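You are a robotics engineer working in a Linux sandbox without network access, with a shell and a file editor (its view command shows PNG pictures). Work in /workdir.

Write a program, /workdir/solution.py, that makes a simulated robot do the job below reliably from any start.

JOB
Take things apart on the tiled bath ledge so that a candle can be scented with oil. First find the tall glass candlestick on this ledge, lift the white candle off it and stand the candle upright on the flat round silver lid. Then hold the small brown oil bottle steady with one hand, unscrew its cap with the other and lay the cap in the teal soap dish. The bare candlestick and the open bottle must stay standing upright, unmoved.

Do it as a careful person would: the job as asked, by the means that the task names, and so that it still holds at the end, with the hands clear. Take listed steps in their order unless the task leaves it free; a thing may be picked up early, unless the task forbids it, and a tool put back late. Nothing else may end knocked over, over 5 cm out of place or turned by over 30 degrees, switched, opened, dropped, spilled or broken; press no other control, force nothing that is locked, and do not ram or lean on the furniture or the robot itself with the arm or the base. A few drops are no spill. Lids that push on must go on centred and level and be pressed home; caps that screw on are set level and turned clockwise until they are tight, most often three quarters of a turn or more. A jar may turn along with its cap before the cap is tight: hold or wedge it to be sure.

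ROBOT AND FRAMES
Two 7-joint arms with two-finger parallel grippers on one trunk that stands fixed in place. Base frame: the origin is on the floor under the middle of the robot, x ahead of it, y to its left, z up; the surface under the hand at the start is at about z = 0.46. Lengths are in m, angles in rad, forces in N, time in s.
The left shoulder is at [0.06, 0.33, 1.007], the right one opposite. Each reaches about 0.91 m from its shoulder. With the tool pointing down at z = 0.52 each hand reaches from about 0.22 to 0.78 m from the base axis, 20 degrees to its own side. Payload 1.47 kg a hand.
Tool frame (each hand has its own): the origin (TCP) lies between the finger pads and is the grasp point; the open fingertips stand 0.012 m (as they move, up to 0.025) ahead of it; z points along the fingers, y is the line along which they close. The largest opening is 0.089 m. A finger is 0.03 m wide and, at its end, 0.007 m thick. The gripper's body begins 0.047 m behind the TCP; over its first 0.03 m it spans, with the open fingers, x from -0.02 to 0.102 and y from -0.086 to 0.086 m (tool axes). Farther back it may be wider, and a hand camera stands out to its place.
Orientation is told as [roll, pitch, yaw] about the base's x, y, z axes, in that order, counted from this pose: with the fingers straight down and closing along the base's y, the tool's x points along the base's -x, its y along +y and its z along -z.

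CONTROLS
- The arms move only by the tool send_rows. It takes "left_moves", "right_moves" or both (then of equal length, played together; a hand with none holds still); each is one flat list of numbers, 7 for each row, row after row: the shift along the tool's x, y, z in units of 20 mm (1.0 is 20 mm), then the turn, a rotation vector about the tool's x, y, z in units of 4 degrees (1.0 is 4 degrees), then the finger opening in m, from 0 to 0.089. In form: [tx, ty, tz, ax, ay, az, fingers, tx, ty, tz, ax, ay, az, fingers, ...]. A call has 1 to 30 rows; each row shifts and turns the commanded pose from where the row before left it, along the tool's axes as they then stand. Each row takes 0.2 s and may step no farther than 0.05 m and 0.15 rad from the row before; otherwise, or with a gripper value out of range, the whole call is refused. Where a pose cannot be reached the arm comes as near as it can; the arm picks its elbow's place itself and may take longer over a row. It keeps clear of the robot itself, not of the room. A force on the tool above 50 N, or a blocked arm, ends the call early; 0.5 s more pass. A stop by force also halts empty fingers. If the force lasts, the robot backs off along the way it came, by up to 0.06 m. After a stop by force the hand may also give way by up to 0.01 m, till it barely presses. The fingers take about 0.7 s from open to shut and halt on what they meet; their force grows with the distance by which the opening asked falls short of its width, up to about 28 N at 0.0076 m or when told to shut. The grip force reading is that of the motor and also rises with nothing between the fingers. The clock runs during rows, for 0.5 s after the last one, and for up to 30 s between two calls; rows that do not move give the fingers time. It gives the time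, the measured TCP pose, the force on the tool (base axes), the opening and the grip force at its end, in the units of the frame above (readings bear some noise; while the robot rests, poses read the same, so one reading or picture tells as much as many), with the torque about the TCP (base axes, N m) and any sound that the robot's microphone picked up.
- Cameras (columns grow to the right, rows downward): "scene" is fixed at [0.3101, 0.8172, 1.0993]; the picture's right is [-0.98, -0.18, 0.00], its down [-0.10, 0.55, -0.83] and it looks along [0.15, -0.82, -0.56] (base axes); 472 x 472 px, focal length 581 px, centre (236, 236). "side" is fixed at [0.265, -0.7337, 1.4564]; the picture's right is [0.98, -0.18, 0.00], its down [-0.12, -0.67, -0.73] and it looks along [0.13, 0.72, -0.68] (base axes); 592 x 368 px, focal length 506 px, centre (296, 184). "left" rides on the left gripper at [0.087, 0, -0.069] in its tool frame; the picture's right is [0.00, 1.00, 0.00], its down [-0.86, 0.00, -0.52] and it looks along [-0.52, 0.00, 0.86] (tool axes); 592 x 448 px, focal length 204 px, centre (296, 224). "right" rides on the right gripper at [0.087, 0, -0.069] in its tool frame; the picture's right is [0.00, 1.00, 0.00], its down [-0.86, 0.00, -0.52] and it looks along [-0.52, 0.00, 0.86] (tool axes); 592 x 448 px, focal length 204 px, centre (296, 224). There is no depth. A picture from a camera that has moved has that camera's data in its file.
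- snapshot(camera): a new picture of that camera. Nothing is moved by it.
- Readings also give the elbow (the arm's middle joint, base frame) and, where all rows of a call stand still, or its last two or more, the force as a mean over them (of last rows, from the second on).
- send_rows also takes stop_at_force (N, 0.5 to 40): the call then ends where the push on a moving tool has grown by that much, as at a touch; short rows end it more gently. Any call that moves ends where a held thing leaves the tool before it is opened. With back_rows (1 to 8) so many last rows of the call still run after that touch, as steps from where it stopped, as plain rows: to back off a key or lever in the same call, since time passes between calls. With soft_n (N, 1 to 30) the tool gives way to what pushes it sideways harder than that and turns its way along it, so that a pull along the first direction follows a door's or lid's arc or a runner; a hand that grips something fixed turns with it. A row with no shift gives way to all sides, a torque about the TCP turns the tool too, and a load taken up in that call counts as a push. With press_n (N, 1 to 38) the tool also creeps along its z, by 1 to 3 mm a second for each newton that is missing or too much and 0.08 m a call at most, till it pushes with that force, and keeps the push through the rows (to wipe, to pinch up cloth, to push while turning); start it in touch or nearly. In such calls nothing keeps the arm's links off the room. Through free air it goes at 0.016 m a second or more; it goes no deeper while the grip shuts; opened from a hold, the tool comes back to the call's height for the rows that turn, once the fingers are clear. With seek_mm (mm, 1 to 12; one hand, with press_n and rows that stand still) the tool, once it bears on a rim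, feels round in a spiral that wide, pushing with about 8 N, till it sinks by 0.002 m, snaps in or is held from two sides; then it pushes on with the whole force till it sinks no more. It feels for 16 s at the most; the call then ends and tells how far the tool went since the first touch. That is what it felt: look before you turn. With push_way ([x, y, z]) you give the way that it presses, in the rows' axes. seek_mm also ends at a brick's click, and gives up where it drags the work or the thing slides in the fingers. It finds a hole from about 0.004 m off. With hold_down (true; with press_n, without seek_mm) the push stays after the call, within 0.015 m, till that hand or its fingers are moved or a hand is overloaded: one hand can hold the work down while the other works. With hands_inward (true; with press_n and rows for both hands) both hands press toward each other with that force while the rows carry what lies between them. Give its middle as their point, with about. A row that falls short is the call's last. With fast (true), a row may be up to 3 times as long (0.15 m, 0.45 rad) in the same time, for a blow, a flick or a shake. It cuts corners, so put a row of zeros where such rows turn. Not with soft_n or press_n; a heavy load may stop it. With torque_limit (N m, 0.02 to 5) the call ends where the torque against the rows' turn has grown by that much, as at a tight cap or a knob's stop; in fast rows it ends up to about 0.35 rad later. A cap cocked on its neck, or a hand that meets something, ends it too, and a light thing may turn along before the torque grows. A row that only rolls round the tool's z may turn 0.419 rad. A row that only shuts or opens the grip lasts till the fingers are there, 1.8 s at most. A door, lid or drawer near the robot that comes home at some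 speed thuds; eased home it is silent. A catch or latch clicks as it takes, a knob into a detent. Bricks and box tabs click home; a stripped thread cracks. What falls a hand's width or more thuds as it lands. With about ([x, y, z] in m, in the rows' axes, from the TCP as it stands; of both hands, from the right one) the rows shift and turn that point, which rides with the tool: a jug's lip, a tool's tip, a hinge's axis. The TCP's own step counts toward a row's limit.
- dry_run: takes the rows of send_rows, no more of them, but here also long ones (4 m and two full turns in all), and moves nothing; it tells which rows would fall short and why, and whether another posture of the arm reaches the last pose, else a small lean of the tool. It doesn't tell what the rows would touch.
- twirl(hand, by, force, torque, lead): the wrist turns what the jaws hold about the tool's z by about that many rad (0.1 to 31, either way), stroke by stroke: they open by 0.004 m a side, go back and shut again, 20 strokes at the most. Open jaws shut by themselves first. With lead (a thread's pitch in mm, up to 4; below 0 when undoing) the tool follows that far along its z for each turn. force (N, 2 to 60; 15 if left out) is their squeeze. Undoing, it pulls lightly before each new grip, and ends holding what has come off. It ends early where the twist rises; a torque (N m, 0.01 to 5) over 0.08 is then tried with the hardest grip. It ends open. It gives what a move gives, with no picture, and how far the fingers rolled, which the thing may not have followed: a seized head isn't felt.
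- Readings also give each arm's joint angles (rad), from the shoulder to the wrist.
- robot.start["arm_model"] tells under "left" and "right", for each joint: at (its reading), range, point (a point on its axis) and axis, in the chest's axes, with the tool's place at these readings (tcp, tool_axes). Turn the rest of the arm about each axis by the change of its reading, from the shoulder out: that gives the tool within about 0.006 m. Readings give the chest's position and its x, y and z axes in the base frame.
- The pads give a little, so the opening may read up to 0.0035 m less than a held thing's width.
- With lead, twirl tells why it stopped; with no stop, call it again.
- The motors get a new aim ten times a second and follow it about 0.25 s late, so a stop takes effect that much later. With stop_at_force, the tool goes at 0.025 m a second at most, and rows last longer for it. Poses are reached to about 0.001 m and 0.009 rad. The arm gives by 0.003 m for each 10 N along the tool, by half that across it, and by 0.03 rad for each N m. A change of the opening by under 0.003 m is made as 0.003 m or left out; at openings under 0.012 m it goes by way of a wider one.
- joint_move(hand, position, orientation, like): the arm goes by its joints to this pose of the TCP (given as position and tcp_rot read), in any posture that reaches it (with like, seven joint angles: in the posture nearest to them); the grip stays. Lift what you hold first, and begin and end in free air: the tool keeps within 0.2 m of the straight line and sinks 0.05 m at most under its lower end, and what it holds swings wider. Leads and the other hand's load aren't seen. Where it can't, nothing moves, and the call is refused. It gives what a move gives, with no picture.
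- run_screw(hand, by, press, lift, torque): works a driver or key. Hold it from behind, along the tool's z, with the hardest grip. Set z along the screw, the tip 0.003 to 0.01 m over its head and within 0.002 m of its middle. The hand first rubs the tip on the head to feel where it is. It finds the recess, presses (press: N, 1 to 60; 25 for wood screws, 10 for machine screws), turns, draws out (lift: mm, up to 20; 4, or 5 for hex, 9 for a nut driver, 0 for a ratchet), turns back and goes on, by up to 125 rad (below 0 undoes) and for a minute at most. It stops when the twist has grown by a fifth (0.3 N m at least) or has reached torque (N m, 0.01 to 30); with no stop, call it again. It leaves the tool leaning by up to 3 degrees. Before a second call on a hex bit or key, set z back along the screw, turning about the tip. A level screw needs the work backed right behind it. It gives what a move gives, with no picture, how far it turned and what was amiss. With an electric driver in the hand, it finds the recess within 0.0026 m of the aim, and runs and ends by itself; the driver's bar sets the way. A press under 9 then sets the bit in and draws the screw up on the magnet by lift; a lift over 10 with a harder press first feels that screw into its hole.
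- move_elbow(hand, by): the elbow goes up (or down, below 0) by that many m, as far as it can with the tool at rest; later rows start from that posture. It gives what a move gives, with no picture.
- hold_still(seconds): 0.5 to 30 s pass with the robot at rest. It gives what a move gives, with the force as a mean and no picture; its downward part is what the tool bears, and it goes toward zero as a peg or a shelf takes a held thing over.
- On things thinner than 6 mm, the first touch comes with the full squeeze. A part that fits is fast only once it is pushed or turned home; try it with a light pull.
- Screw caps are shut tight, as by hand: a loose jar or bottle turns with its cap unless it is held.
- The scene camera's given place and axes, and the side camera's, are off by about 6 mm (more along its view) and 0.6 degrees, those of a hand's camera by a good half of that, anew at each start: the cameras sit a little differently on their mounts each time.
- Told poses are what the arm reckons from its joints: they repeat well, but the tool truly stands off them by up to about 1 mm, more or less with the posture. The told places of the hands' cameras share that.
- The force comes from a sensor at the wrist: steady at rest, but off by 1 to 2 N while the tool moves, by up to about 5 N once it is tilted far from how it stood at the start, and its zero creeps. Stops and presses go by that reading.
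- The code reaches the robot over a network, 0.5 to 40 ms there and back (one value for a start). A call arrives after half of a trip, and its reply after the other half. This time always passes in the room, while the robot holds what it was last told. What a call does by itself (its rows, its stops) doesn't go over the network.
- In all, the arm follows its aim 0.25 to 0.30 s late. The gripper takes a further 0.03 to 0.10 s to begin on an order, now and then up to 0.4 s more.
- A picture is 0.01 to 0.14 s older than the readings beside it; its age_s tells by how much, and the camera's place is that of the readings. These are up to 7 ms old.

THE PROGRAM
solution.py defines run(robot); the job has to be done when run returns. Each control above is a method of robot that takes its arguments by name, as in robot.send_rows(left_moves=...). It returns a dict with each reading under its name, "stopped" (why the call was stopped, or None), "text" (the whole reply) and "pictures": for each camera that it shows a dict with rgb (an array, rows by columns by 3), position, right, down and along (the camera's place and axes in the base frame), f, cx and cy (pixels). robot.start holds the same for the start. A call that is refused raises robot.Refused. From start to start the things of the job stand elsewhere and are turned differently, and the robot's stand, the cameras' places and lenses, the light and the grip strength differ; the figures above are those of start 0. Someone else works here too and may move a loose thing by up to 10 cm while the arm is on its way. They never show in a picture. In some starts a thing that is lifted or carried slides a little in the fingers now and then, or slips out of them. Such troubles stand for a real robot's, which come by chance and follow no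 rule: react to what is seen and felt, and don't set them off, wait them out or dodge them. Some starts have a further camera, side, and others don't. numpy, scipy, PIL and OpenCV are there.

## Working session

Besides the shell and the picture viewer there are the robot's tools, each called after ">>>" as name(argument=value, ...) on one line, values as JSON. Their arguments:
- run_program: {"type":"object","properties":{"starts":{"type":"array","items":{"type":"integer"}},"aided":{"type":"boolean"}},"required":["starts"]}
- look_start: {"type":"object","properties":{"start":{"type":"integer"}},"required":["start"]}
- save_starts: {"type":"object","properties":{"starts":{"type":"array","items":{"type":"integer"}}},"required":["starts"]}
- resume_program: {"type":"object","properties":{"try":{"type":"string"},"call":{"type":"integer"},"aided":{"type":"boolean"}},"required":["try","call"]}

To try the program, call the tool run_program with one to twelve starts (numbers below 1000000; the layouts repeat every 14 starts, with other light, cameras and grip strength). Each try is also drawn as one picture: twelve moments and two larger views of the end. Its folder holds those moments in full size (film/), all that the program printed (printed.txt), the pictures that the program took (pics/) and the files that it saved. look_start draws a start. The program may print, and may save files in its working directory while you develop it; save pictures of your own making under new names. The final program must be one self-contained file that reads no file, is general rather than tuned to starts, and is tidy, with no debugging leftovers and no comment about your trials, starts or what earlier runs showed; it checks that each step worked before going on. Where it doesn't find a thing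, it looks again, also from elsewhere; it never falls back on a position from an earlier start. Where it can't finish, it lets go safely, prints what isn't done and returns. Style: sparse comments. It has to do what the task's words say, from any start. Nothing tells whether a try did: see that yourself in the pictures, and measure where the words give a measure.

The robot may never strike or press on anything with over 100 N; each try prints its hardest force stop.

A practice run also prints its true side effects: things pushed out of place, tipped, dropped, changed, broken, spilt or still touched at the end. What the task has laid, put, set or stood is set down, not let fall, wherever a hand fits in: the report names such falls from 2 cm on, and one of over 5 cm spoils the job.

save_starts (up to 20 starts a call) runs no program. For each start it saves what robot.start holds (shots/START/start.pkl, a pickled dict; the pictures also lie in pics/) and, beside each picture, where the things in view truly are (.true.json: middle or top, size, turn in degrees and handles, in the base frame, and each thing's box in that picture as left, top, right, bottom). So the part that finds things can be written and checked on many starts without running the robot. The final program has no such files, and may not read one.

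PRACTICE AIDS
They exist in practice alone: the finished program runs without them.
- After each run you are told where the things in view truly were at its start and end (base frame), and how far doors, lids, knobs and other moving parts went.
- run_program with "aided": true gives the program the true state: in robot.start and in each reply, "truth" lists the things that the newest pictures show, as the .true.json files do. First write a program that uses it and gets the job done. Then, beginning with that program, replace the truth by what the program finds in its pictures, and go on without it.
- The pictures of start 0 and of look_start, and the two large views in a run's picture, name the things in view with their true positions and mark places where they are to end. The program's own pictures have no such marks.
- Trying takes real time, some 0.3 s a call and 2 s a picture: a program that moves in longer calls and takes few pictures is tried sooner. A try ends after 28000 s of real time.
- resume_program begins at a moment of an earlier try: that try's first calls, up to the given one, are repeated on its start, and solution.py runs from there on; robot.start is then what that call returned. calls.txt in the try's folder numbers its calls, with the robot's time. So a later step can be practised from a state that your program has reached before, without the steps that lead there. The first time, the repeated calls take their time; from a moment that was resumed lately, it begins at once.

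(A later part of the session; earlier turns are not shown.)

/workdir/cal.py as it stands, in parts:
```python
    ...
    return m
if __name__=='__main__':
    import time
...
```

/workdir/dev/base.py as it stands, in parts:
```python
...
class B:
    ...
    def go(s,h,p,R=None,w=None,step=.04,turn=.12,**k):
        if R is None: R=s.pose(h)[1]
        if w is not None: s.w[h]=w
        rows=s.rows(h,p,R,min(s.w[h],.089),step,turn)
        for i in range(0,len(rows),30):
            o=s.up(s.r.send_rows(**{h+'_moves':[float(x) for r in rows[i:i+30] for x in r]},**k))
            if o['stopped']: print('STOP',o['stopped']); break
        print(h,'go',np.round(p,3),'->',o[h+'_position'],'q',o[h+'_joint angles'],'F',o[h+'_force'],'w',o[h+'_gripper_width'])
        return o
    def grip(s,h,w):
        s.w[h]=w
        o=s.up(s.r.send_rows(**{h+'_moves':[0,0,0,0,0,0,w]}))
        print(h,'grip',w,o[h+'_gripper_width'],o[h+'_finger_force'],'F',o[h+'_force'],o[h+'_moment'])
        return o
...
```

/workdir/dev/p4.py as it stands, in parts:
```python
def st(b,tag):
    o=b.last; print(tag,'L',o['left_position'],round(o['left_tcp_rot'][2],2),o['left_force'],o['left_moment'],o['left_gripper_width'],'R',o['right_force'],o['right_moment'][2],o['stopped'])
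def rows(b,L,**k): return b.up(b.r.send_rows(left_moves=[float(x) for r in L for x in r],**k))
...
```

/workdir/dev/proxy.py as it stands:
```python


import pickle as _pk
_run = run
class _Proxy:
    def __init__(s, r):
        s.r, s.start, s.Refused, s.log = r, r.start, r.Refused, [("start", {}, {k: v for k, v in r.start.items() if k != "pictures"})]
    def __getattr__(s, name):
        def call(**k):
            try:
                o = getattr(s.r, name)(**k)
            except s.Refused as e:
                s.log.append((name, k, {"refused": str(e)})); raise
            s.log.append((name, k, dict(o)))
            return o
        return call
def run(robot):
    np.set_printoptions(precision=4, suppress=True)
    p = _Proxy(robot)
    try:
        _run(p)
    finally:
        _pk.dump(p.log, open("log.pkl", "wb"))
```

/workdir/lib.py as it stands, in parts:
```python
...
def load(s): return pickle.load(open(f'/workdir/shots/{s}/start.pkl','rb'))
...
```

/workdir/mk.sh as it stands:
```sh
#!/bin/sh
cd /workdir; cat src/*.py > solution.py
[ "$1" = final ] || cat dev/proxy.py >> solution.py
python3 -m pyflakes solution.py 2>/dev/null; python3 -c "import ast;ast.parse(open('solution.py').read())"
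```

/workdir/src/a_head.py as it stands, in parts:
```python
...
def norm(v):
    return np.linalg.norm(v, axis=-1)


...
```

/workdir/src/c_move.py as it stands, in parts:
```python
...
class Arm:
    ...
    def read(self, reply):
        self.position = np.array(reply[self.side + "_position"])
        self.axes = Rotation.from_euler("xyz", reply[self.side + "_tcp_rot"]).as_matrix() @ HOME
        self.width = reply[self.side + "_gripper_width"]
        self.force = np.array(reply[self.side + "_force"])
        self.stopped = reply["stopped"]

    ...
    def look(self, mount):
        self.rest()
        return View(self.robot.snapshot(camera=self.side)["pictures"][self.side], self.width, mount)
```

>>> run_program(starts=[7], aided=true)

```text
start 7: the program ran to its end; ended at 174 s after 133 calls; force stops 0; side effects: none; picture: runs/009_start7/film.png
truly, at the start (base frame, m): pillar candle middle [0.597, -0.068, 0.666], turned -56.0 degrees; candle lid middle [0.693, 0.156, 0.466], turned -45.0 degrees; oil dropper bottle middle [0.544, 0.106, 0.5], turned -45.0 degrees; soap on dish top [0.694, 0.419, 0.47], turned 138.0 degrees; tall glass candlestick middle [0.597, -0.068, 0.548], turned -56.0 degrees; silk rose middle [0.724, -0.023, 0.559], turned -45.0 degrees; lid middle [0.544, 0.106, 0.534], turned -45.0 degrees; lid middle [0.728, -0.445, 0.848], turned -125.0 degrees; clay mask jar middle [0.728, -0.445, 0.825], turned -125.0 degrees; first table drawer middle [0.51, -0.485, 0.682], slid to 0.0 (shut 0.0, open 0.34); leaf sprig middle [0.776, 0.013, 0.57], turned -45.0 degrees; silk rose middle [0.798, -0.073, 0.553], turned -45.0 degrees
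truly, at the end (base frame, m): pillar candle middle [0.695, 0.155, 0.503], turned -15.0 degrees; candle lid middle [0.693, 0.156, 0.466], turned -45.0 degrees; oil dropper bottle middle [0.546, 0.104, 0.5], turned -48.0 degrees; soap on dish top [0.695, 0.419, 0.47], turned 138.0 degrees; tall glass candlestick middle [0.597, -0.068, 0.548], turned -56.0 degrees; silk rose middle [0.724, -0.023, 0.559], turned -45.0 degrees; leaf sprig middle [0.776, 0.013, 0.57], turned -45.0 degrees; silk rose middle [0.812, 0.039, 0.56], turned -45.0 degrees; silk rose middle [0.798, -0.073, 0.553], turned -45.0 degrees; lid middle [0.695, 0.418, 0.478], turned -113.0 degrees; soap dish middle [0.695, 0.419, 0.472], turned 138.0 degrees; silk rose middle [0.845, 0.098, 0.551], turned -45.0 degrees; leaf sprig middle [0.875, 0.122, 0.563], turned -45.0 degrees
truly, parts that move: first table drawer slides from 0 (shut) to 340 (open) mm: 0 at the start, 0 to 0 on the way, 0 at the end
candle plan 0.052996431656808805 Pose(position=array([ 0.5971, -0.0729,  0.675 ]), azimuth=-65, dip=50)
spot candle [ 0.5971 -0.0729  0.69  ] [ 0.5984 -0.0701  0.69  ]
spot candle [ 0.5984 -0.0701  0.69  ] [ 0.5978 -0.0694  0.69  ]
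candle width 0.0508
spot lid [0.6945 0.1539 0.472 ] [0.6933 0.155  0.472 ]
spot lid [0.6933 0.155  0.472 ] [0.6935 0.1549 0.472 ]
touch stopped in row 5 (left hand): the force on the tool changed by as much as was asked; the commanded pose now lies on the row's line, as far along as the tool got [ 0.0007 -0.0002  0.0109] [-0.1  0.1 -1.1]
spot candle [0.6935 0.1549 0.527 ] [0.6961 0.1533 0.527 ]
spot bottle [0.5452 0.1044 0.543 ] [0.5459 0.105  0.543 ]
bottle plan 0.04700000000000001 Pose(position=array([0.539 , 0.1018, 0.4965]), azimuth=25, dip=18)
spot bottle [0.5459 0.105  0.543 ] [0.5447 0.1039 0.543 ]
spot bottle [0.5447 0.1039 0.543 ] [0.5453 0.1039 0.543 ]
bottle width 0.0308
spot bottle [0.5453 0.1039 0.543 ] [0.5458 0.1012 0.543 ]
cap plan 0.04700000000000001 10 90
spot bottle [0.5458 0.1012 0.543 ] [0.5454 0.1022 0.543 ]
cap width 0.0232 [0.8 1.4 0.3]
pull [1.2 2.5 0.2] [ 1.4  2.9 -1.6] 0.0232
cap width 0.0232 [0.  1.  0.2]
pull [-0.8  1.2  2.8] [0.6 2.6 0.5] 0.0232
pull more [ 1.6  2.4 -3.8]
cap width 0.0236 [-0.3  0.3  0.2]
pull [0.6 1.4 0.1] [ 0.9  2.3 -1.3] 0.0236
cap width 0.0232 [-0.2  0.3  0.2]
pull [1.5 2.2 0.2] [ 1.9  2.6 -2.5] 0.0232
cap width 0.0232 [-0.5  0.6  0.1]
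pull [-0.3  0.8  0.1] [-0.1 -0.1  0.3] 0.0232
pull more [-0.2  0.   0. ]
dish plan 0.042671504032959426 Pose(position=array([0.697, 0.42 , 0.496]), azimuth=65, dip=90)
dish [0.697 0.42  0.468] (array([0.6947, 0.4167, 0.468 ]), np.float64(137.29062845285455))
dish (array([0.7008, 0.4304, 0.468 ]), np.float64(156.03750847684378))
touch stopped in row 16 (left hand): the force on the tool changed by as much as was asked; the commanded pose now lies on the row's line, as far along as the tool got [ 0.0001  0.0005 -0.0013] [0.  0.3 0.3]
```

View /workdir/runs/009_start7/film.png

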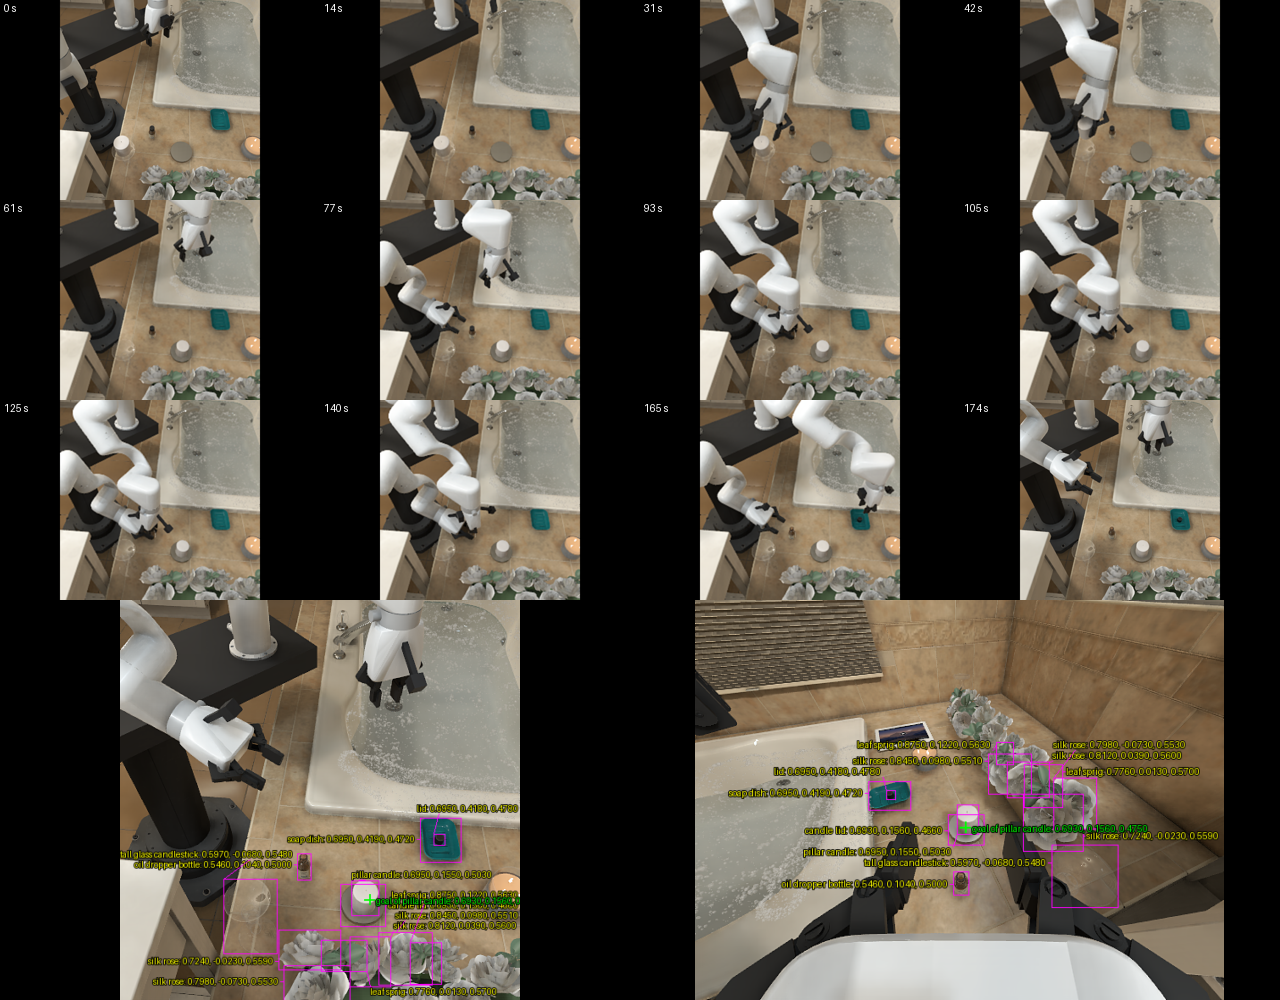

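```bash
cd /workdir; cat > show.py <<'E'
import sys,pickle,numpy as np,cv2
def log(d): return pickle.load(open(f'/workdir/runs/{d}/log.pkl','rb'))
def table(d,a=0,b=999,side=None):
    for i,(n,k,o) in enumerate(log(d)):
        if not a<=i<=b or n=='dry_run': continue
        if 'refused' in o: print(i,n,o); continue
        if n=='snapshot': print(i,'snap',k['camera']); continue
        h=side or ('right' if 'right_moves' in k or k.get('hand')=='right' else 'left')
        print(i,n[:4],h[0],o['clock'],o[h+'_position'],'w',o[h+'_gripper_width'],o[h+'_finger_force'],'F',o[h+'_force'],'q',np.round(o[h+'_joint angles'],1).tolist(),(o['stopped'] or '')[:50])
def moves(d):
    last={}
    for i,(n,k,o) in enumerate(log(d)):
        for t in o.get('truth') or []:
            c=np.array(t.get('centre',t.get('top',[0,0,9])))
            if c[2]>.76 or 'rose' in t['name'] or 'leaf' in t['name'] or 'drawer' in t['name']: continue
            if t['name'] in last and np.linalg.norm(c-last[t['name']])>.004: print(i,n,o.get('clock'),t['name'],last[t['name']],'->',c,'tcp',o.get('left_position'))
            if t['name'] not in last or np.linalg.norm(c-last[t['name']])>.004: last[t['name']]=c
def sheet(d,idx=None,cols=4,scale=.6,out='o.png',crop=None):
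    ims=[]
    for i,(n,k,o) in enumerate(log(d)):
        if n=='snapshot' and (idx is None or i in idx):
            im=np.array(o['pictures'][k['camera']]['rgb'],np.uint8)
            if crop: im=im[crop[0]:crop[1],crop[2]:crop[3]]
            im=cv2.resize(im,None,fx=scale,fy=scale,interpolation=cv2.INTER_AREA if scale<1 else cv2.INTER_CUBIC); cv2.putText(im,str(i),(4,18),0,.6,(255,255,0),2); ims.append(im)
    while len(ims)%cols: ims.append(ims[0]*0)
    cv2.imwrite(out,np.vstack([np.hstack(ims[i:i+cols]) for i in range(0,len(ims),cols)])[...,::-1])
if __name__=='__main__': exec(sys.argv[1])
E
python3 show.py "table('009_start7',20,60); moves('009_start7'); sheet('009_start7',range(20,200),cols=5,scale=.5)"
```

```text
20 hold l 29.2 [0.5668, -0.0081, 0.7597] w 0.076 0.0 F [-0.3, 0.0, 0.1] q [-2.2, -0.7, 2.7, 2.0, 1.8, 0.6, -2.1] 
21 snap left
22 send l 30.6 [0.5818, -0.0357, 0.7202] w 0.076 0.0 F [-0.3, -0.1, 0.2] q [-2.1, -0.9, 2.6, 1.8, 1.9, 0.6, -2.0] 
23 hold l 31.6 [0.5821, -0.0355, 0.7209] w 0.076 0.0 F [-0.3, 0.0, 0.1] q [-2.1, -0.9, 2.6, 1.8, 1.9, 0.6, -2.0] 
24 snap left
25 send l 33.2 [0.5977, -0.0691, 0.6748] w 0.076 0.0 F [-0.1, -0.2, 0.1] q [-2.1, -1.0, 2.7, 1.6, 1.9, 0.6, -2.0] 
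26 hold l 34.3 [0.5978, -0.0694, 0.6748] w 0.076 0.0 F [-0.1, -0.1, 0.2] q [-2.1, -1.0, 2.7, 1.6, 1.9, 0.6, -2.0] 
27 snap left
28 send l 36.0 [0.5978, -0.0693, 0.6752] w 0.0508 26.5 F [-0.4, 0.2, 0.2] q [-2.1, -1.0, 2.7, 1.6, 1.9, 0.6, -2.0] 
29 hold l 37.0 [0.5978, -0.0693, 0.6752] w 0.0508 26.4 F [-0.3, 0.2, 0.3] q [-2.1, -1.0, 2.7, 1.6, 1.9, 0.6, -2.0] 
30 snap left
31 send l 38.3 [0.598, -0.0697, 0.6941] w 0.0508 26.9 F [-0.1, 0.0, -1.1] q [-2.1, -1.0, 2.6, 1.6, 1.9, 0.6, -2.0] 
32 hold l 39.3 [0.5978, -0.0695, 0.6945] w 0.0508 26.3 F [-0.5, -0.2, -1.3] q [-2.1, -1.0, 2.6, 1.6, 1.9, 0.6, -2.0] 
33 snap left
34 send l 41.0 [0.5814, -0.0342, 0.7412] w 0.0504 26.8 F [-0.3, 0.1, -0.9] q [-2.1, -0.8, 2.6, 1.8, 1.8, 0.6, -2.0] 
35 hold l 42.0 [0.5812, -0.0343, 0.7411] w 0.0504 26.5 F [-0.3, 0.1, -1.2] q [-2.1, -0.8, 2.6, 1.8, 1.8, 0.6, -2.0] 
36 snap left
37 send l 45.9 [0.623, 0.1875, 0.6119] w 0.0504 26.2 F [0.2, 0.4, -0.7] q [-2.2, -1.1, 2.5, 1.9, 2.5, 0.6, -2.1] 
38 hold l 46.9 [0.6226, 0.1875, 0.6117] w 0.0504 26.2 F [0.0, 0.1, -1.0] q [-2.2, -1.1, 2.5, 1.9, 2.5, 0.6, -2.1] 
39 snap left
40 send l 48.1 [0.6219, 0.1879, 0.5519] w 0.0504 26.8 F [-0.1, 0.5, -0.8] q [-2.3, -1.3, 2.5, 1.8, 2.6, 0.6, -2.2] 
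41 hold l 49.2 [0.6215, 0.1876, 0.5519] w 0.0504 26.4 F [-0.4, 0.1, -1.0] q [-2.3, -1.3, 2.5, 1.8, 2.6, 0.6, -2.2] 
42 snap left
43 send l 50.8 [0.6937, 0.1545, 0.537] w 0.0504 26.2 F [0.1, 0.0, -1.1] q [-2.4, -1.5, 2.6, 1.4, 2.5, 0.5, -2.0] 
44 hold l 51.8 [0.6931, 0.1551, 0.537] w 0.0504 26.3 F [0.0, 0.1, -1.2] q [-2.4, -1.5, 2.6, 1.4, 2.5, 0.5, -2.0] 
45 snap left
46 send l 53.7 [0.6942, 0.1547, 0.5229] w 0.0504 26.3 F [-0.1, 0.1, -1.1] q [-2.4, -1.5, 2.6, 1.3, 2.5, 0.4, -2.0] stopped in row 5 (left hand): the force on the too
47 send l 54.7 [0.6944, 0.1545, 0.5231] w 0.076 0.1 F [-0.2, 0.2, 0.2] q [-2.4, -1.5, 2.6, 1.3, 2.5, 0.4, -2.0] 
48 send l 56.5 [0.6406, 0.1787, 0.5914] w 0.076 0.1 F [-0.3, 0.1, 0.0] q [-2.3, -1.2, 2.5, 1.8, 2.5, 0.6, -2.1] 
49 hold l 57.5 [0.6412, 0.1789, 0.5916] w 0.076 0.1 F [0.0, 0.0, 0.2] q [-2.3, -1.2, 2.5, 1.8, 2.5, 0.6, -2.1] 
50 snap left
51 send l 60.9 [0.519, 0.3393, 0.8203] w 0.076 0.1 F [-0.1, 0.1, 0.1] q [-2.0, -0.5, 1.9, 2.2, 0.7, 0.8, -0.8] 
52 send r 62.8 [0.5205, -0.1502, 0.9994] w 0.0888 0.1 F [0.0, 0.1, -0.3] q [2.2, -0.3, -1.7, 1.9, -0.3, 1.2, -2.5] 
53 join r 69.8 [0.5502, -0.0302, 1.0005] w 0.0888 0.1 F [0.2, 0.5, 0.3] q [0.4, 0.1, 0.2, 2.5, -3.0, 1.2, 3.0] 
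54 send l 71.2 [0.5202, 0.2518, 0.7396] w 0.076 0.0 F [-0.2, 0.2, 0.1] q [-2.0, -0.7, 2.2, 2.2, 0.9, 0.7, -0.5] 
55 hold l 72.2 [0.52, 0.252, 0.7399] w 0.076 0.0 F [-0.3, 0.0, 0.0] q [-2.0, -0.7, 2.2, 2.2, 0.9, 0.7, -0.5] 
56 snap left
58 send r 76.8 [0.4782, 0.0767, 0.5182] w 0.06 0.2 F [0.2, 0.3, 0.2] q [0.7, 1.4, 0.2, 1.7, -2.8, 1.3, 2.9] 
59 send l 78.9 [0.5373, 0.1541, 0.6598] w 0.076 0.1 F [-0.3, 0.0, 0.0] q [-1.9, -1.0, 2.3, 1.9, 1.2, 0.8, 0.5] 
60 hold l 80.0 [0.5373, 0.1542, 0.6599] w 0.076 0.1 F [0.0, -0.1, 0.1] q [-1.9, -1.0, 2.3, 1.9, 1.2, 0.8, 0.5] 
31 send_rows 38.3 pillar candle [ 0.597 -0.068  0.666] -> [ 0.597 -0.068  0.685] tcp [0.598, -0.0697, 0.6941]
34 send_rows 41.0 pillar candle [ 0.597 -0.068  0.685] -> [ 0.58  -0.032  0.731] tcp [0.5814, -0.0342, 0.7412]
37 send_rows 45.9 pillar candle [ 0.58  -0.032  0.731] -> [0.62  0.189 0.598] tcp [0.623, 0.1875, 0.6119]
40 send_rows 48.1 pillar candle [0.62  0.189 0.598] -> [0.619 0.189 0.538] tcp [0.6219, 0.1879, 0.5519]
43 send_rows 50.8 pillar candle [0.619 0.189 0.538] -> [0.691 0.156 0.521] tcp [0.6937, 0.1545, 0.537]
46 send_rows 53.7 pillar candle [0.691 0.156 0.521] -> [0.691 0.156 0.507] tcp [0.6942, 0.1547, 0.5229]
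47 send_rows 54.7 pillar candle [0.691 0.156 0.507] -> [0.695 0.155 0.503] tcp [0.6944, 0.1545, 0.5231]
80 send_rows 99.8 lid [0.544 0.106 0.534] -> [0.545 0.102 0.535] tcp [0.5452, 0.1022, 0.5535]
108 send_rows 139.9 lid [0.545 0.102 0.535] -> [0.546 0.103 0.54 ] tcp [0.5458, 0.1016, 0.5572]
112 send_rows 144.5 lid [0.546 0.103 0.54 ] -> [0.545 0.103 0.572] tcp [0.5447, 0.1024, 0.5899]
118 send_rows 152.6 lid [0.545 0.103 0.572] -> [0.697 0.421 0.604] tcp [0.6968, 0.4202, 0.6191]
121 send_rows 155.2 lid [0.697 0.421 0.604] -> [0.695 0.417 0.522] tcp [0.6955, 0.4159, 0.5375]
124 send_rows 158.4 lid [0.695 0.417 0.522] -> [0.694 0.418 0.493] tcp [0.6948, 0.4165, 0.5085]
125 send_rows 162.2 lid [0.694 0.418 0.493] -> [0.695 0.418 0.479] tcp [0.6948, 0.4172, 0.4947]
```

View /workdir/o.png

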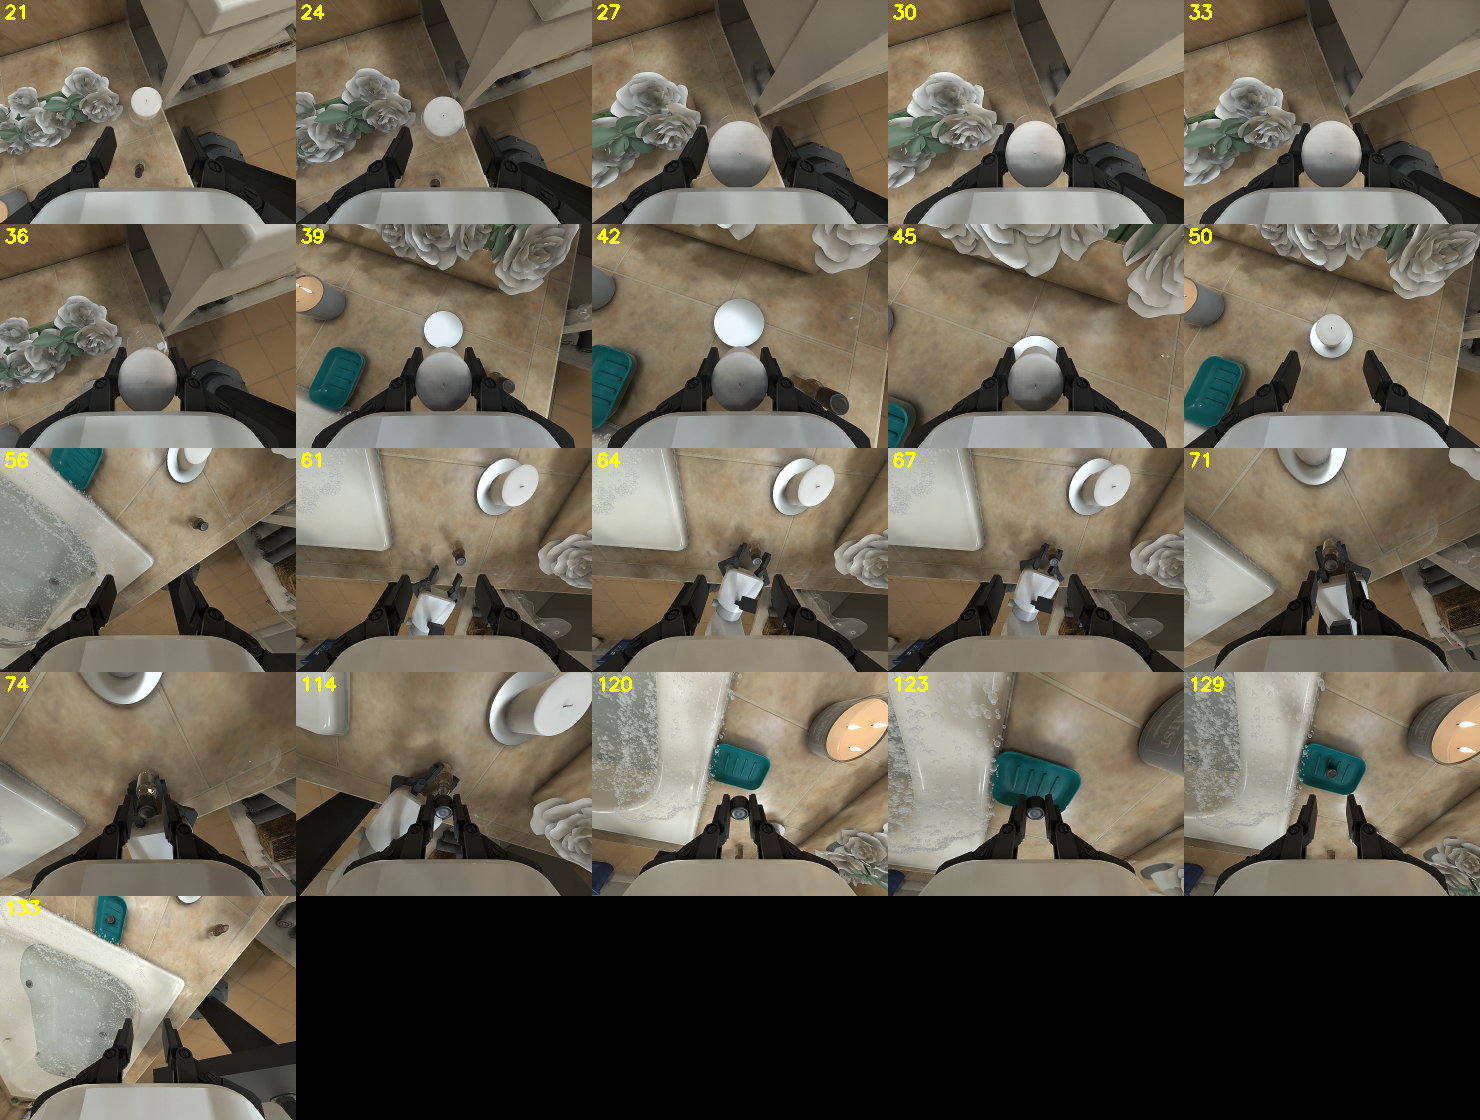

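```bash
cd /workdir; python3 - <<'E'
s=open('dev/proxy.py').read()
s=s.replace("def run(robot):\n","import builtins as _b\n_dbg = []\ndef print(*a):\n    _dbg.append(' '.join(map(str, a)))\n    if str(a[0]).startswith('Not done'): _b.print(*a)\ndef run(robot):\n")
s=s.replace('''        _pk.dump(p.log, open("log.pkl", "wb"))''','''        _pk.dump(p.log, open("log.pkl", "wb")); open("dbg.txt", "w").write("\\n".join(_dbg) + "\\n")''')
open('dev/proxy.py','w').write(s)
E
./mk.sh
```

```text
(no output)
```

>>> run_program(starts=[0,1,2,3,4,5,6,8], aided=true)

```text
start 0: the program ran to its end; ended at 106 s after 83 calls; force stops 0; side effects: oil is still touched; picture: runs/010_start0/film.png
truly, at the start (base frame, m): pillar candle middle [0.533, -0.016, 0.666], turned 20.0 degrees; candle lid middle [0.658, 0.191, 0.466], turned -45.0 degrees; oil dropper bottle middle [0.509, 0.141, 0.5], turned -45.0 degrees; soap on dish top [0.431, 0.24, 0.47], turned -177.0 degrees; tall glass candlestick middle [0.533, -0.016, 0.548], turned 20.0 degrees; silk rose middle [0.689, 0.012, 0.559], turned -45.0 degrees; leaf sprig middle [0.741, 0.048, 0.57], turned -45.0 degrees; silk rose middle [0.763, -0.038, 0.553], turned -45.0 degrees; lid middle [0.509, 0.141, 0.534], turned -45.0 degrees; silk rose middle [0.777, 0.074, 0.56], turned -45.0 degrees; lid middle [0.693, -0.41, 0.848], turned -125.0 degrees; clay mask jar middle [0.693, -0.41, 0.825], turned -125.0 degrees; soap dish middle [0.431, 0.24, 0.472], turned -177.0 degrees; hand towel middle [0.906, -0.273, 0.986], its own corners [[0.968, -0.194, 0.828], [0.818, -0.327, 0.831], [0.848, -0.354, 0.829], [0.99, -0.212, 0.836]], 9% lying open; silk rose middle [0.81, 0.133, 0.551], turned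 -45.0 degrees
truly, at the end (base frame, m): pillar candle middle [0.658, 0.192, 0.503], turned 36.0 degrees; candle lid middle [0.658, 0.191, 0.466], turned -45.0 degrees; oil dropper bottle middle [0.511, 0.141, 0.501], turned -41.0 degrees; soap on dish top [0.431, 0.24, 0.47], turned -177.0 degrees; tall glass candlestick middle [0.533, -0.016, 0.548], turned 20.0 degrees; lid middle [0.511, 0.141, 0.536], turned 30.0 degrees; soap dish middle [0.431, 0.24, 0.472], turned -177.0 degrees; silk rose middle [0.689, 0.012, 0.559], turned -45.0 degrees; leaf sprig middle [0.741, 0.048, 0.57], turned -45.0 degrees; silk rose middle [0.777, 0.074, 0.56], turned -45.0 degrees; silk rose middle [0.81, 0.133, 0.551], turned -45.0 degrees; silk rose middle [0.763, -0.038, 0.553], turned -45.0 degrees; leaf sprig middle [0.84, 0.157, 0.563], turned -45.0 degrees; silk rose middle [0.861, 0.194, 0.548], turned -45.0 degrees; silk rose middle [0.88, 0.163, 0.549], turned -45.0 degrees; silk rose middle [0.889, 0.086, 0.554], turned -45.0 degrees
truly, parts that move: first table drawer slides from 0 (shut) to 340 (open) mm: 0 at the start, 0 to 0 on the way, 0 at the end
Not done: the left hand did not get where it should: out of reach

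start 1: the program ran to its end; ended at 97 s after 72 calls; force stops 0; side effects: oil is still touched; picture: runs/010_start1/film.png
truly, at the start (base frame, m): pillar candle middle [0.604, -0.116, 0.666], turned -149.0 degrees; candle lid middle [0.693, 0.156, 0.466], turned -45.0 degrees; oil dropper bottle middle [0.544, 0.106, 0.5], turned -45.0 degrees; soap on dish top [0.722, 0.362, 0.47], turned -100.0 degrees; tall glass candlestick middle [0.604, -0.116, 0.548], turned -149.0 degrees; lid middle [0.544, 0.106, 0.534], turned -45.0 degrees; silk rose middle [0.724, -0.023, 0.559], turned -45.0 degrees; leaf sprig middle [0.776, 0.013, 0.57], turned -45.0 degrees; lid middle [0.728, -0.445, 0.848], turned -125.0 degrees; silk rose middle [0.798, -0.073, 0.553], turned -45.0 degrees; clay mask jar middle [0.728, -0.445, 0.825], turned -125.0 degrees; silk rose middle [0.812, 0.039, 0.56], turned -45.0 degrees
truly, at the end (base frame, m): pillar candle middle [0.691, 0.156, 0.503], turned -109.0 degrees; candle lid middle [0.693, 0.156, 0.466], turned -45.0 degrees; oil dropper bottle middle [0.544, 0.107, 0.5], turned -45.0 degrees; soap on dish top [0.722, 0.362, 0.47], turned -100.0 degrees; tall glass candlestick middle [0.604, -0.116, 0.548], turned -149.0 degrees; lid middle [0.544, 0.108, 0.535], turned -45.0 degrees; silk rose middle [0.845, 0.098, 0.551], turned -45.0 degrees; silk rose middle [0.812, 0.039, 0.56], turned -45.0 degrees; leaf sprig middle [0.776, 0.013, 0.57], turned -45.0 degrees; silk rose middle [0.724, -0.023, 0.559], turned -45.0 degrees; leaf sprig middle [0.875, 0.122, 0.563], turned -45.0 degrees; silk rose middle [0.897, 0.159, 0.548], turned -45.0 degrees; soap dish middle [0.722, 0.362, 0.472], turned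 -100.0 degrees; silk rose middle [0.915, 0.128, 0.549], turned -45.0 degrees; silk rose middle [0.798, -0.073, 0.553], turned -45.0 degrees; silk rose middle [0.924, 0.051, 0.554], turned -45.0 degrees
truly, parts that move: first table drawer slides from 0 (shut) to 340 (open) mm: 0 at the start, 0 to 0 on the way, 0 at the end
Not done: lost the bottle

start 2: the program ran to its end; ended at 180 s after 135 calls; force stops 0; side effects: none; picture: runs/010_start2/film.png
truly, at the start (base frame, m): pillar candle middle [0.648, -0.153, 0.666], turned 89.0 degrees; candle lid middle [0.693, 0.156, 0.466], turned -45.0 degrees; oil dropper bottle middle [0.544, 0.106, 0.5], turned -45.0 degrees; soap on dish top [0.571, 0.255, 0.47], turned -146.0 degrees; tall glass candlestick middle [0.648, -0.153, 0.548], turned 89.0 degrees; lid middle [0.728, -0.445, 0.848], turned -125.0 degrees; silk rose middle [0.724, -0.023, 0.559], turned -45.0 degrees; clay mask jar middle [0.728, -0.445, 0.825], turned -125.0 degrees; leaf sprig middle [0.776, 0.013, 0.57], turned -45.0 degrees; silk rose middle [0.798, -0.073, 0.553], turned -45.0 degrees; lid middle [0.544, 0.106, 0.534], turned -45.0 degrees; silk rose middle [0.812, 0.039, 0.56], turned -45.0 degrees; hand towel middle [0.942, -0.308, 0.986], its own corners [[1.004, -0.229, 0.828], [0.854, -0.362, 0.831], [0.884, -0.389, 0.829], [1.025, -0.247, 0.836]], 9% lying open; first table drawer middle [0.51, -0.485, 0.682], slid to 0.0 (shut 0.0, open 0.34); soap dish middle [0.571, 0.255, 0.472], turned -146.0 degrees
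truly, at the end (base frame, m): pillar candle middle [0.69, 0.157, 0.503], turned 169.0 degrees; candle lid middle [0.693, 0.156, 0.466], turned -45.0 degrees; oil dropper bottle middle [0.545, 0.105, 0.5], turned -48.0 degrees; soap on dish top [0.571, 0.255, 0.47], turned -146.0 degrees; tall glass candlestick middle [0.648, -0.153, 0.548], turned 89.0 degrees; silk rose middle [0.724, -0.023, 0.559], turned -45.0 degrees; leaf sprig middle [0.776, 0.013, 0.57], turned -45.0 degrees; lid middle [0.569, 0.254, 0.478], turned -112.0 degrees; soap dish middle [0.571, 0.255, 0.472], turned -146.0 degrees; silk rose middle [0.812, 0.039, 0.56], turned -45.0 degrees; jar candle middle [0.705, 0.388, 0.499], turned 21.0 degrees; silk rose middle [0.798, -0.073, 0.553], turned -45.0 degrees; silk rose middle [0.845, 0.098, 0.551], turned -45.0 degrees; leaf sprig middle [0.875, 0.122, 0.563], turned -45.0 degrees
truly, parts that move: first table drawer slides from 0 (shut) to 340 (open) mm: 0 at the start, 0 to 0 on the way, 0 at the end

start 3: the program ran to its end; ended at 99 s after 78 calls; force stops 0; side effects: oil is still touched; oil/cap is still touched; picture: runs/010_start3/film.png
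truly, at the start (base frame, m): pillar candle middle [0.518, -0.035, 0.666], turned -147.0 degrees; candle lid middle [0.693, 0.156, 0.466], turned -45.0 degrees; oil dropper bottle middle [0.544, 0.106, 0.5], turned -45.0 degrees; soap on dish top [0.636, 0.291, 0.47], turned 152.0 degrees; tall glass candlestick middle [0.518, -0.035, 0.548], turned -146.0 degrees; silk rose middle [0.724, -0.024, 0.559], turned -45.0 degrees; leaf sprig middle [0.776, 0.013, 0.57], turned -45.0 degrees; lid middle [0.544, 0.106, 0.534], turned -45.0 degrees; silk rose middle [0.798, -0.073, 0.553], turned -45.0 degrees; lid middle [0.728, -0.445, 0.848], turned -125.0 degrees; silk rose middle [0.812, 0.039, 0.56], turned -45.0 degrees; clay mask jar middle [0.728, -0.445, 0.825], turned -125.0 degrees
truly, at the end (base frame, m): pillar candle middle [0.694, 0.155, 0.503], turned -130.0 degrees; candle lid middle [0.693, 0.156, 0.466], turned -45.0 degrees; oil dropper bottle middle [0.543, 0.108, 0.5], turned -44.0 degrees; soap on dish top [0.636, 0.291, 0.47], turned 152.0 degrees; tall glass candlestick middle [0.518, -0.035, 0.548], turned -146.0 degrees; lid middle [0.543, 0.108, 0.535], turned -18.0 degrees; soap dish middle [0.636, 0.291, 0.472], turned 152.0 degrees; silk rose middle [0.724, -0.024, 0.559], turned -45.0 degrees; leaf sprig middle [0.776, 0.013, 0.57], turned -45.0 degrees; silk rose middle [0.812, 0.039, 0.56], turned -45.0 degrees; silk rose middle [0.845, 0.098, 0.551], turned -45.0 degrees; silk rose middle [0.798, -0.073, 0.553], turned -45.0 degrees; leaf sprig middle [0.875, 0.121, 0.563], turned -45.0 degrees; silk rose middle [0.897, 0.159, 0.548], turned -45.0 degrees; silk rose middle [0.916, 0.128, 0.549], turned -45.0 degrees; silk rose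 middle [0.924, 0.05, 0.554], turned -45.0 degrees
truly, parts that move: first table drawer slides from 0 (shut) to 340 (open) mm: 0 at the start, 0 to 0 on the way, 0 at the end
Not done: the left hand did not get where it should: stopped in row 6 (left hand): the arm was blocked (arm near the other arm); the commanded pose is now the measured one

start 4: the program ran to its end; ended at 46 s after 39 calls; force stops 0; side effects: pillar near is still touched; picture: runs/010_start4/film.png
truly, at the start (base frame, m): pillar candle middle [0.661, -0.155, 0.666], turned -175.0 degrees; candle lid middle [0.693, 0.156, 0.466], turned -45.0 degrees; oil dropper bottle middle [0.544, 0.106, 0.5], turned -45.0 degrees; soap on dish top [0.527, 0.236, 0.47], turned 131.0 degrees; tall glass candlestick middle [0.661, -0.155, 0.548], turned -175.0 degrees; lid middle [0.728, -0.445, 0.848], turned -125.0 degrees; clay mask jar middle [0.728, -0.445, 0.825], turned -125.0 degrees; hand towel middle [0.942, -0.308, 0.986], its own corners [[1.004, -0.229, 0.828], [0.854, -0.362, 0.831], [0.884, -0.389, 0.829], [1.025, -0.247, 0.836]], 9% lying open; first table drawer middle [0.51, -0.485, 0.682], slid to 0.0 (shut 0.0, open 0.34); silk rose middle [0.724, -0.023, 0.559], turned -45.0 degrees; silk rose middle [0.798, -0.073, 0.553], turned -45.0 degrees; stylus middle [0.611, -0.582, 0.805], turned -37.0 degrees; makeup brush middle [0.711, -0.548, 0.816], turned -41.0 degrees; leaf sprig middle [0.776, 0.013, 0.57], turned -45.0 degrees; lid middle [0.544, 0.106, 0.534], turned -45.0 degrees; silk rose middle [0.812, 0.039, 0.56], turned -45.0 degrees
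truly, at the end (base frame, m): pillar candle middle [0.667, 0.233, 0.599], turned -168.0 degrees; candle lid middle [0.693, 0.156, 0.466], turned -45.0 degrees; oil dropper bottle middle [0.544, 0.106, 0.5], turned -45.0 degrees; soap on dish top [0.527, 0.236, 0.47], turned 131.0 degrees; tall glass candlestick middle [0.661, -0.155, 0.548], turned -175.0 degrees; lid middle [0.544, 0.106, 0.534], turned -45.0 degrees; soap dish middle [0.527, 0.236, 0.472], turned 131.0 degrees; silk rose middle [0.845, 0.098, 0.551], turned -45.0 degrees; leaf sprig middle [0.875, 0.122, 0.563], turned -45.0 degrees; silk rose middle [0.897, 0.159, 0.548], turned -45.0 degrees; silk rose middle [0.812, 0.039, 0.56], turned -45.0 degrees; leaf sprig middle [0.776, 0.013, 0.57], turned -45.0 degrees; silk rose middle [0.724, -0.023, 0.559], turned -45.0 degrees; silk rose middle [0.915, 0.128, 0.549], turned -45.0 degrees; lid middle [0.728, -0.445, 0.848], turned -125.0 degrees; silk rose middle [0.977, 0.196, 0.558], turned -45.0 degrees
truly, parts that move: first table drawer slides from 0 (shut) to 340 (open) mm: 0 at the start, 0 to 0 on the way, 0 at the end
Not done: lost the lid

start 5: the program ran to its end; ended at 93 s after 72 calls; force stops 0; side effects: oil is still touched; picture: runs/010_start5/film.png
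truly, at the start (base frame, m): pillar candle middle [0.619, 0.048, 0.666], turned -173.0 degrees; candle lid middle [0.693, 0.156, 0.466], turned -45.0 degrees; oil dropper bottle middle [0.544, 0.106, 0.5], turned -45.0 degrees; soap on dish top [0.473, 0.222, 0.47], turned -133.0 degrees; tall glass candlestick middle [0.619, 0.048, 0.548], turned -173.0 degrees; lid middle [0.728, -0.445, 0.848], turned -125.0 degrees; clay mask jar middle [0.728, -0.445, 0.825], turned -125.0 degrees; silk rose middle [0.724, -0.023, 0.559], turned -45.0 degrees; leaf sprig middle [0.776, 0.013, 0.57], turned -45.0 degrees; silk rose middle [0.798, -0.073, 0.553], turned -45.0 degrees; first table drawer middle [0.51, -0.485, 0.682], slid to 0.0 (shut 0.0, open 0.34); silk rose middle [0.812, 0.039, 0.56], turned -45.0 degrees; hand towel middle [0.942, -0.308, 0.986], its own corners [[1.004, -0.229, 0.828], [0.854, -0.362, 0.831], [0.884, -0.389, 0.829], [1.025, -0.247, 0.836]], 9% lying open; lid middle [0.544, 0.106, 0.534], turned -45.0 degrees; stylus middle [0.611, -0.582, 0.805], turned -37.0 degrees; makeup brush middle [0.711, -0.548, 0.816], turned -41.0 degrees
truly, at the end (base frame, m): pillar candle middle [0.693, 0.157, 0.503], turned 161.0 degrees; candle lid middle [0.693, 0.156, 0.466], turned -45.0 degrees; oil dropper bottle middle [0.545, 0.105, 0.5], turned -46.0 degrees; soap on dish top [0.473, 0.222, 0.47], turned -133.0 degrees; tall glass candlestick middle [0.619, 0.048, 0.548], turned -173.0 degrees; lid middle [0.545, 0.105, 0.535], turned -46.0 degrees; soap dish middle [0.473, 0.222, 0.472], turned -133.0 degrees; silk rose middle [0.845, 0.098, 0.551], turned -45.0 degrees; silk rose middle [0.812, 0.039, 0.56], turned -45.0 degrees; leaf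 sprig middle [0.776, 0.013, 0.57], turned -45.0 degrees; silk rose middle [0.724, -0.023, 0.559], turned -45.0 degrees; leaf sprig middle [0.875, 0.122, 0.563], turned -45.0 degrees; silk rose middle [0.897, 0.159, 0.548], turned -45.0 degrees; jar candle middle [0.842, 0.287, 0.499], turned -156.0 degrees; silk rose middle [0.915, 0.128, 0.549], turned -45.0 degrees; silk rose middle [0.798, -0.073, 0.553], turned -45.0 degrees
truly, parts that move: first table drawer slides from 0 (shut) to 340 (open) mm: 0 at the start, 0 to 0 on the way, 0 at the end
Not done: lost the bottle

start 6: the program ran to its end; ended at 47 s after 39 calls; force stops 0; side effects: pillar near is still touched; picture: runs/010_start6/film.png
truly, at the start (base frame, m): pillar candle middle [0.69, -0.198, 0.666], turned 74.0 degrees; candle lid middle [0.728, 0.12, 0.466], turned -45.0 degrees; oil dropper bottle middle [0.58, 0.071, 0.5], turned -45.0 degrees; soap on dish top [0.727, 0.373, 0.47], turned -1.0 degrees; tall glass candlestick middle [0.69, -0.198, 0.548], turned 74.0 degrees; tablet middle [0.534, -0.774, 0.805], turned -137.0 degrees; stylus middle [0.647, -0.617, 0.805], turned -37.0 degrees; makeup brush middle [0.746, -0.583, 0.816], turned -41.0 degrees; first table drawer middle [0.545, -0.521, 0.682], slid to 0.0 (shut 0.0, open 0.34); lid middle [0.764, -0.481, 0.848], turned -125.0 degrees; clay mask jar middle [0.764, -0.481, 0.825], turned -125.0 degrees; candle lighter middle [0.38, -0.936, 0.81], turned -45.0 degrees; charging stand middle [0.852, -0.809, 0.869], turned -135.0 degrees; candle snuffer middle [0.327, -0.991, 0.824], turned -42.0 degrees; lid middle [0.58, 0.071, 0.534], turned -45.0 degrees; hairbrush middle [0.959, -0.639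, 0.82], turned -42.0 degrees
truly, at the end (base frame, m): pillar candle middle [0.677, 0.19, 0.602], turned 88.0 degrees; candle lid middle [0.728, 0.12, 0.466], turned -45.0 degrees; oil dropper bottle middle [0.58, 0.071, 0.5], turned -45.0 degrees; soap on dish top [0.727, 0.373, 0.47], turned -1.0 degrees; tall glass candlestick middle [0.69, -0.198, 0.548], turned 74.0 degrees; lid middle [0.58, 0.071, 0.534], turned -45.0 degrees; silk rose middle [0.88, 0.063, 0.551], turned -45.0 degrees; soap dish middle [0.727, 0.373, 0.472], turned -1.0 degrees; leaf sprig middle [0.91, 0.086, 0.563], turned -45.0 degrees; silk rose middle [0.848, 0.004, 0.56], turned -45.0 degrees; silk rose middle [0.932, 0.124, 0.548], turned -45.0 degrees; leaf sprig middle [0.811, -0.022, 0.57], turned -45.0 degrees; jar candle middle [0.897, 0.257, 0.499], turned -44.0 degrees; silk rose middle [0.76, -0.059, 0.559], turned -45.0 degrees; silk rose middle [0.951, 0.093, 0.549], turned -45.0 degrees; lid middle [0.764, -0.481, 0.848], turned -125.0 degrees
truly, parts that move: first table drawer slides from 0 (shut) to 340 (open) mm: 0 at the start, 0 to 0 on the way, 0 at the end
Not done: lost the lid

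start 8: the program ran to its end; ended at 122 s after 99 calls; force stops 0; side effects: oil is still touched; oil/cap is still touched; picture: runs/010_start8/film.png
truly, at the start (base frame, m): pillar candle middle [0.702, -0.041, 0.666], turned -45.0 degrees; candle lid middle [0.693, 0.227, 0.466], turned -45.0 degrees; oil dropper bottle middle [0.544, 0.177, 0.5], turned -45.0 degrees; soap on dish top [0.53, 0.306, 0.47], turned 60.0 degrees; tall glass candlestick middle [0.702, -0.041, 0.548], turned -45.0 degrees; stylus middle [0.611, -0.511, 0.805], turned -37.0 degrees; tablet middle [0.499, -0.668, 0.805], turned -137.0 degrees; makeup brush middle [0.711, -0.477, 0.816], turned -41.0 degrees; charging stand middle [0.817, -0.703, 0.869], turned -135.0 degrees; lid middle [0.728, -0.374, 0.848], turned -125.0 degrees; clay mask jar middle [0.728, -0.374, 0.825], turned -125.0 degrees; hairbrush middle [0.924, -0.533, 0.82], turned -42.0 degrees; candle lighter middle [0.345, -0.83, 0.81], turned -45.0 degrees; candle snuffer middle [0.292, -0.885, 0.824], turned -42.0 degrees; lid middle [0.544, 0.177, 0.534], turned -45.0 degrees
truly, at the end (base frame, m): pillar candle middle [0.695, 0.227, 0.503], turned 7.0 degrees; candle lid middle [0.693, 0.227, 0.466], turned -45.0 degrees; oil dropper bottle middle [0.544, 0.176, 0.5], turned -46.0 degrees; soap on dish top [0.53, 0.306, 0.47], turned 60.0 degrees; tall glass candlestick middle [0.702, -0.041, 0.548], turned -45.0 degrees; lid middle [0.544, 0.176, 0.537], turned 135.0 degrees; soap dish middle [0.53, 0.306, 0.472], turned 60.0 degrees; silk rose middle [0.724, 0.047, 0.559], turned -45.0 degrees; leaf sprig middle [0.776, 0.084, 0.57], turned -45.0 degrees; silk rose middle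 [0.812, 0.11, 0.56], turned -45.0 degrees; silk rose middle [0.845, 0.169, 0.551], turned -45.0 degrees; silk rose middle [0.798, -0.002, 0.553], turned -45.0 degrees; leaf sprig middle [0.875, 0.192, 0.563], turned -45.0 degrees; silk rose middle [0.897, 0.23, 0.548], turned -45.0 degrees; jar candle middle [0.756, 0.444, 0.499], turned -96.0 degrees; silk rose middle [0.915, 0.199, 0.549], turned -45.0 degrees
truly, parts that move: first table drawer slides from 0 (shut) to 340 (open) mm: 0 at the start, 0 to 0 on the way, 0 at the end
Not done: the left hand did not get where it should: stopped in row 1 (left hand): the force on the tool changed by as much as was asked; the commanded pose now lies on the row's line, as far along as the tool got
```

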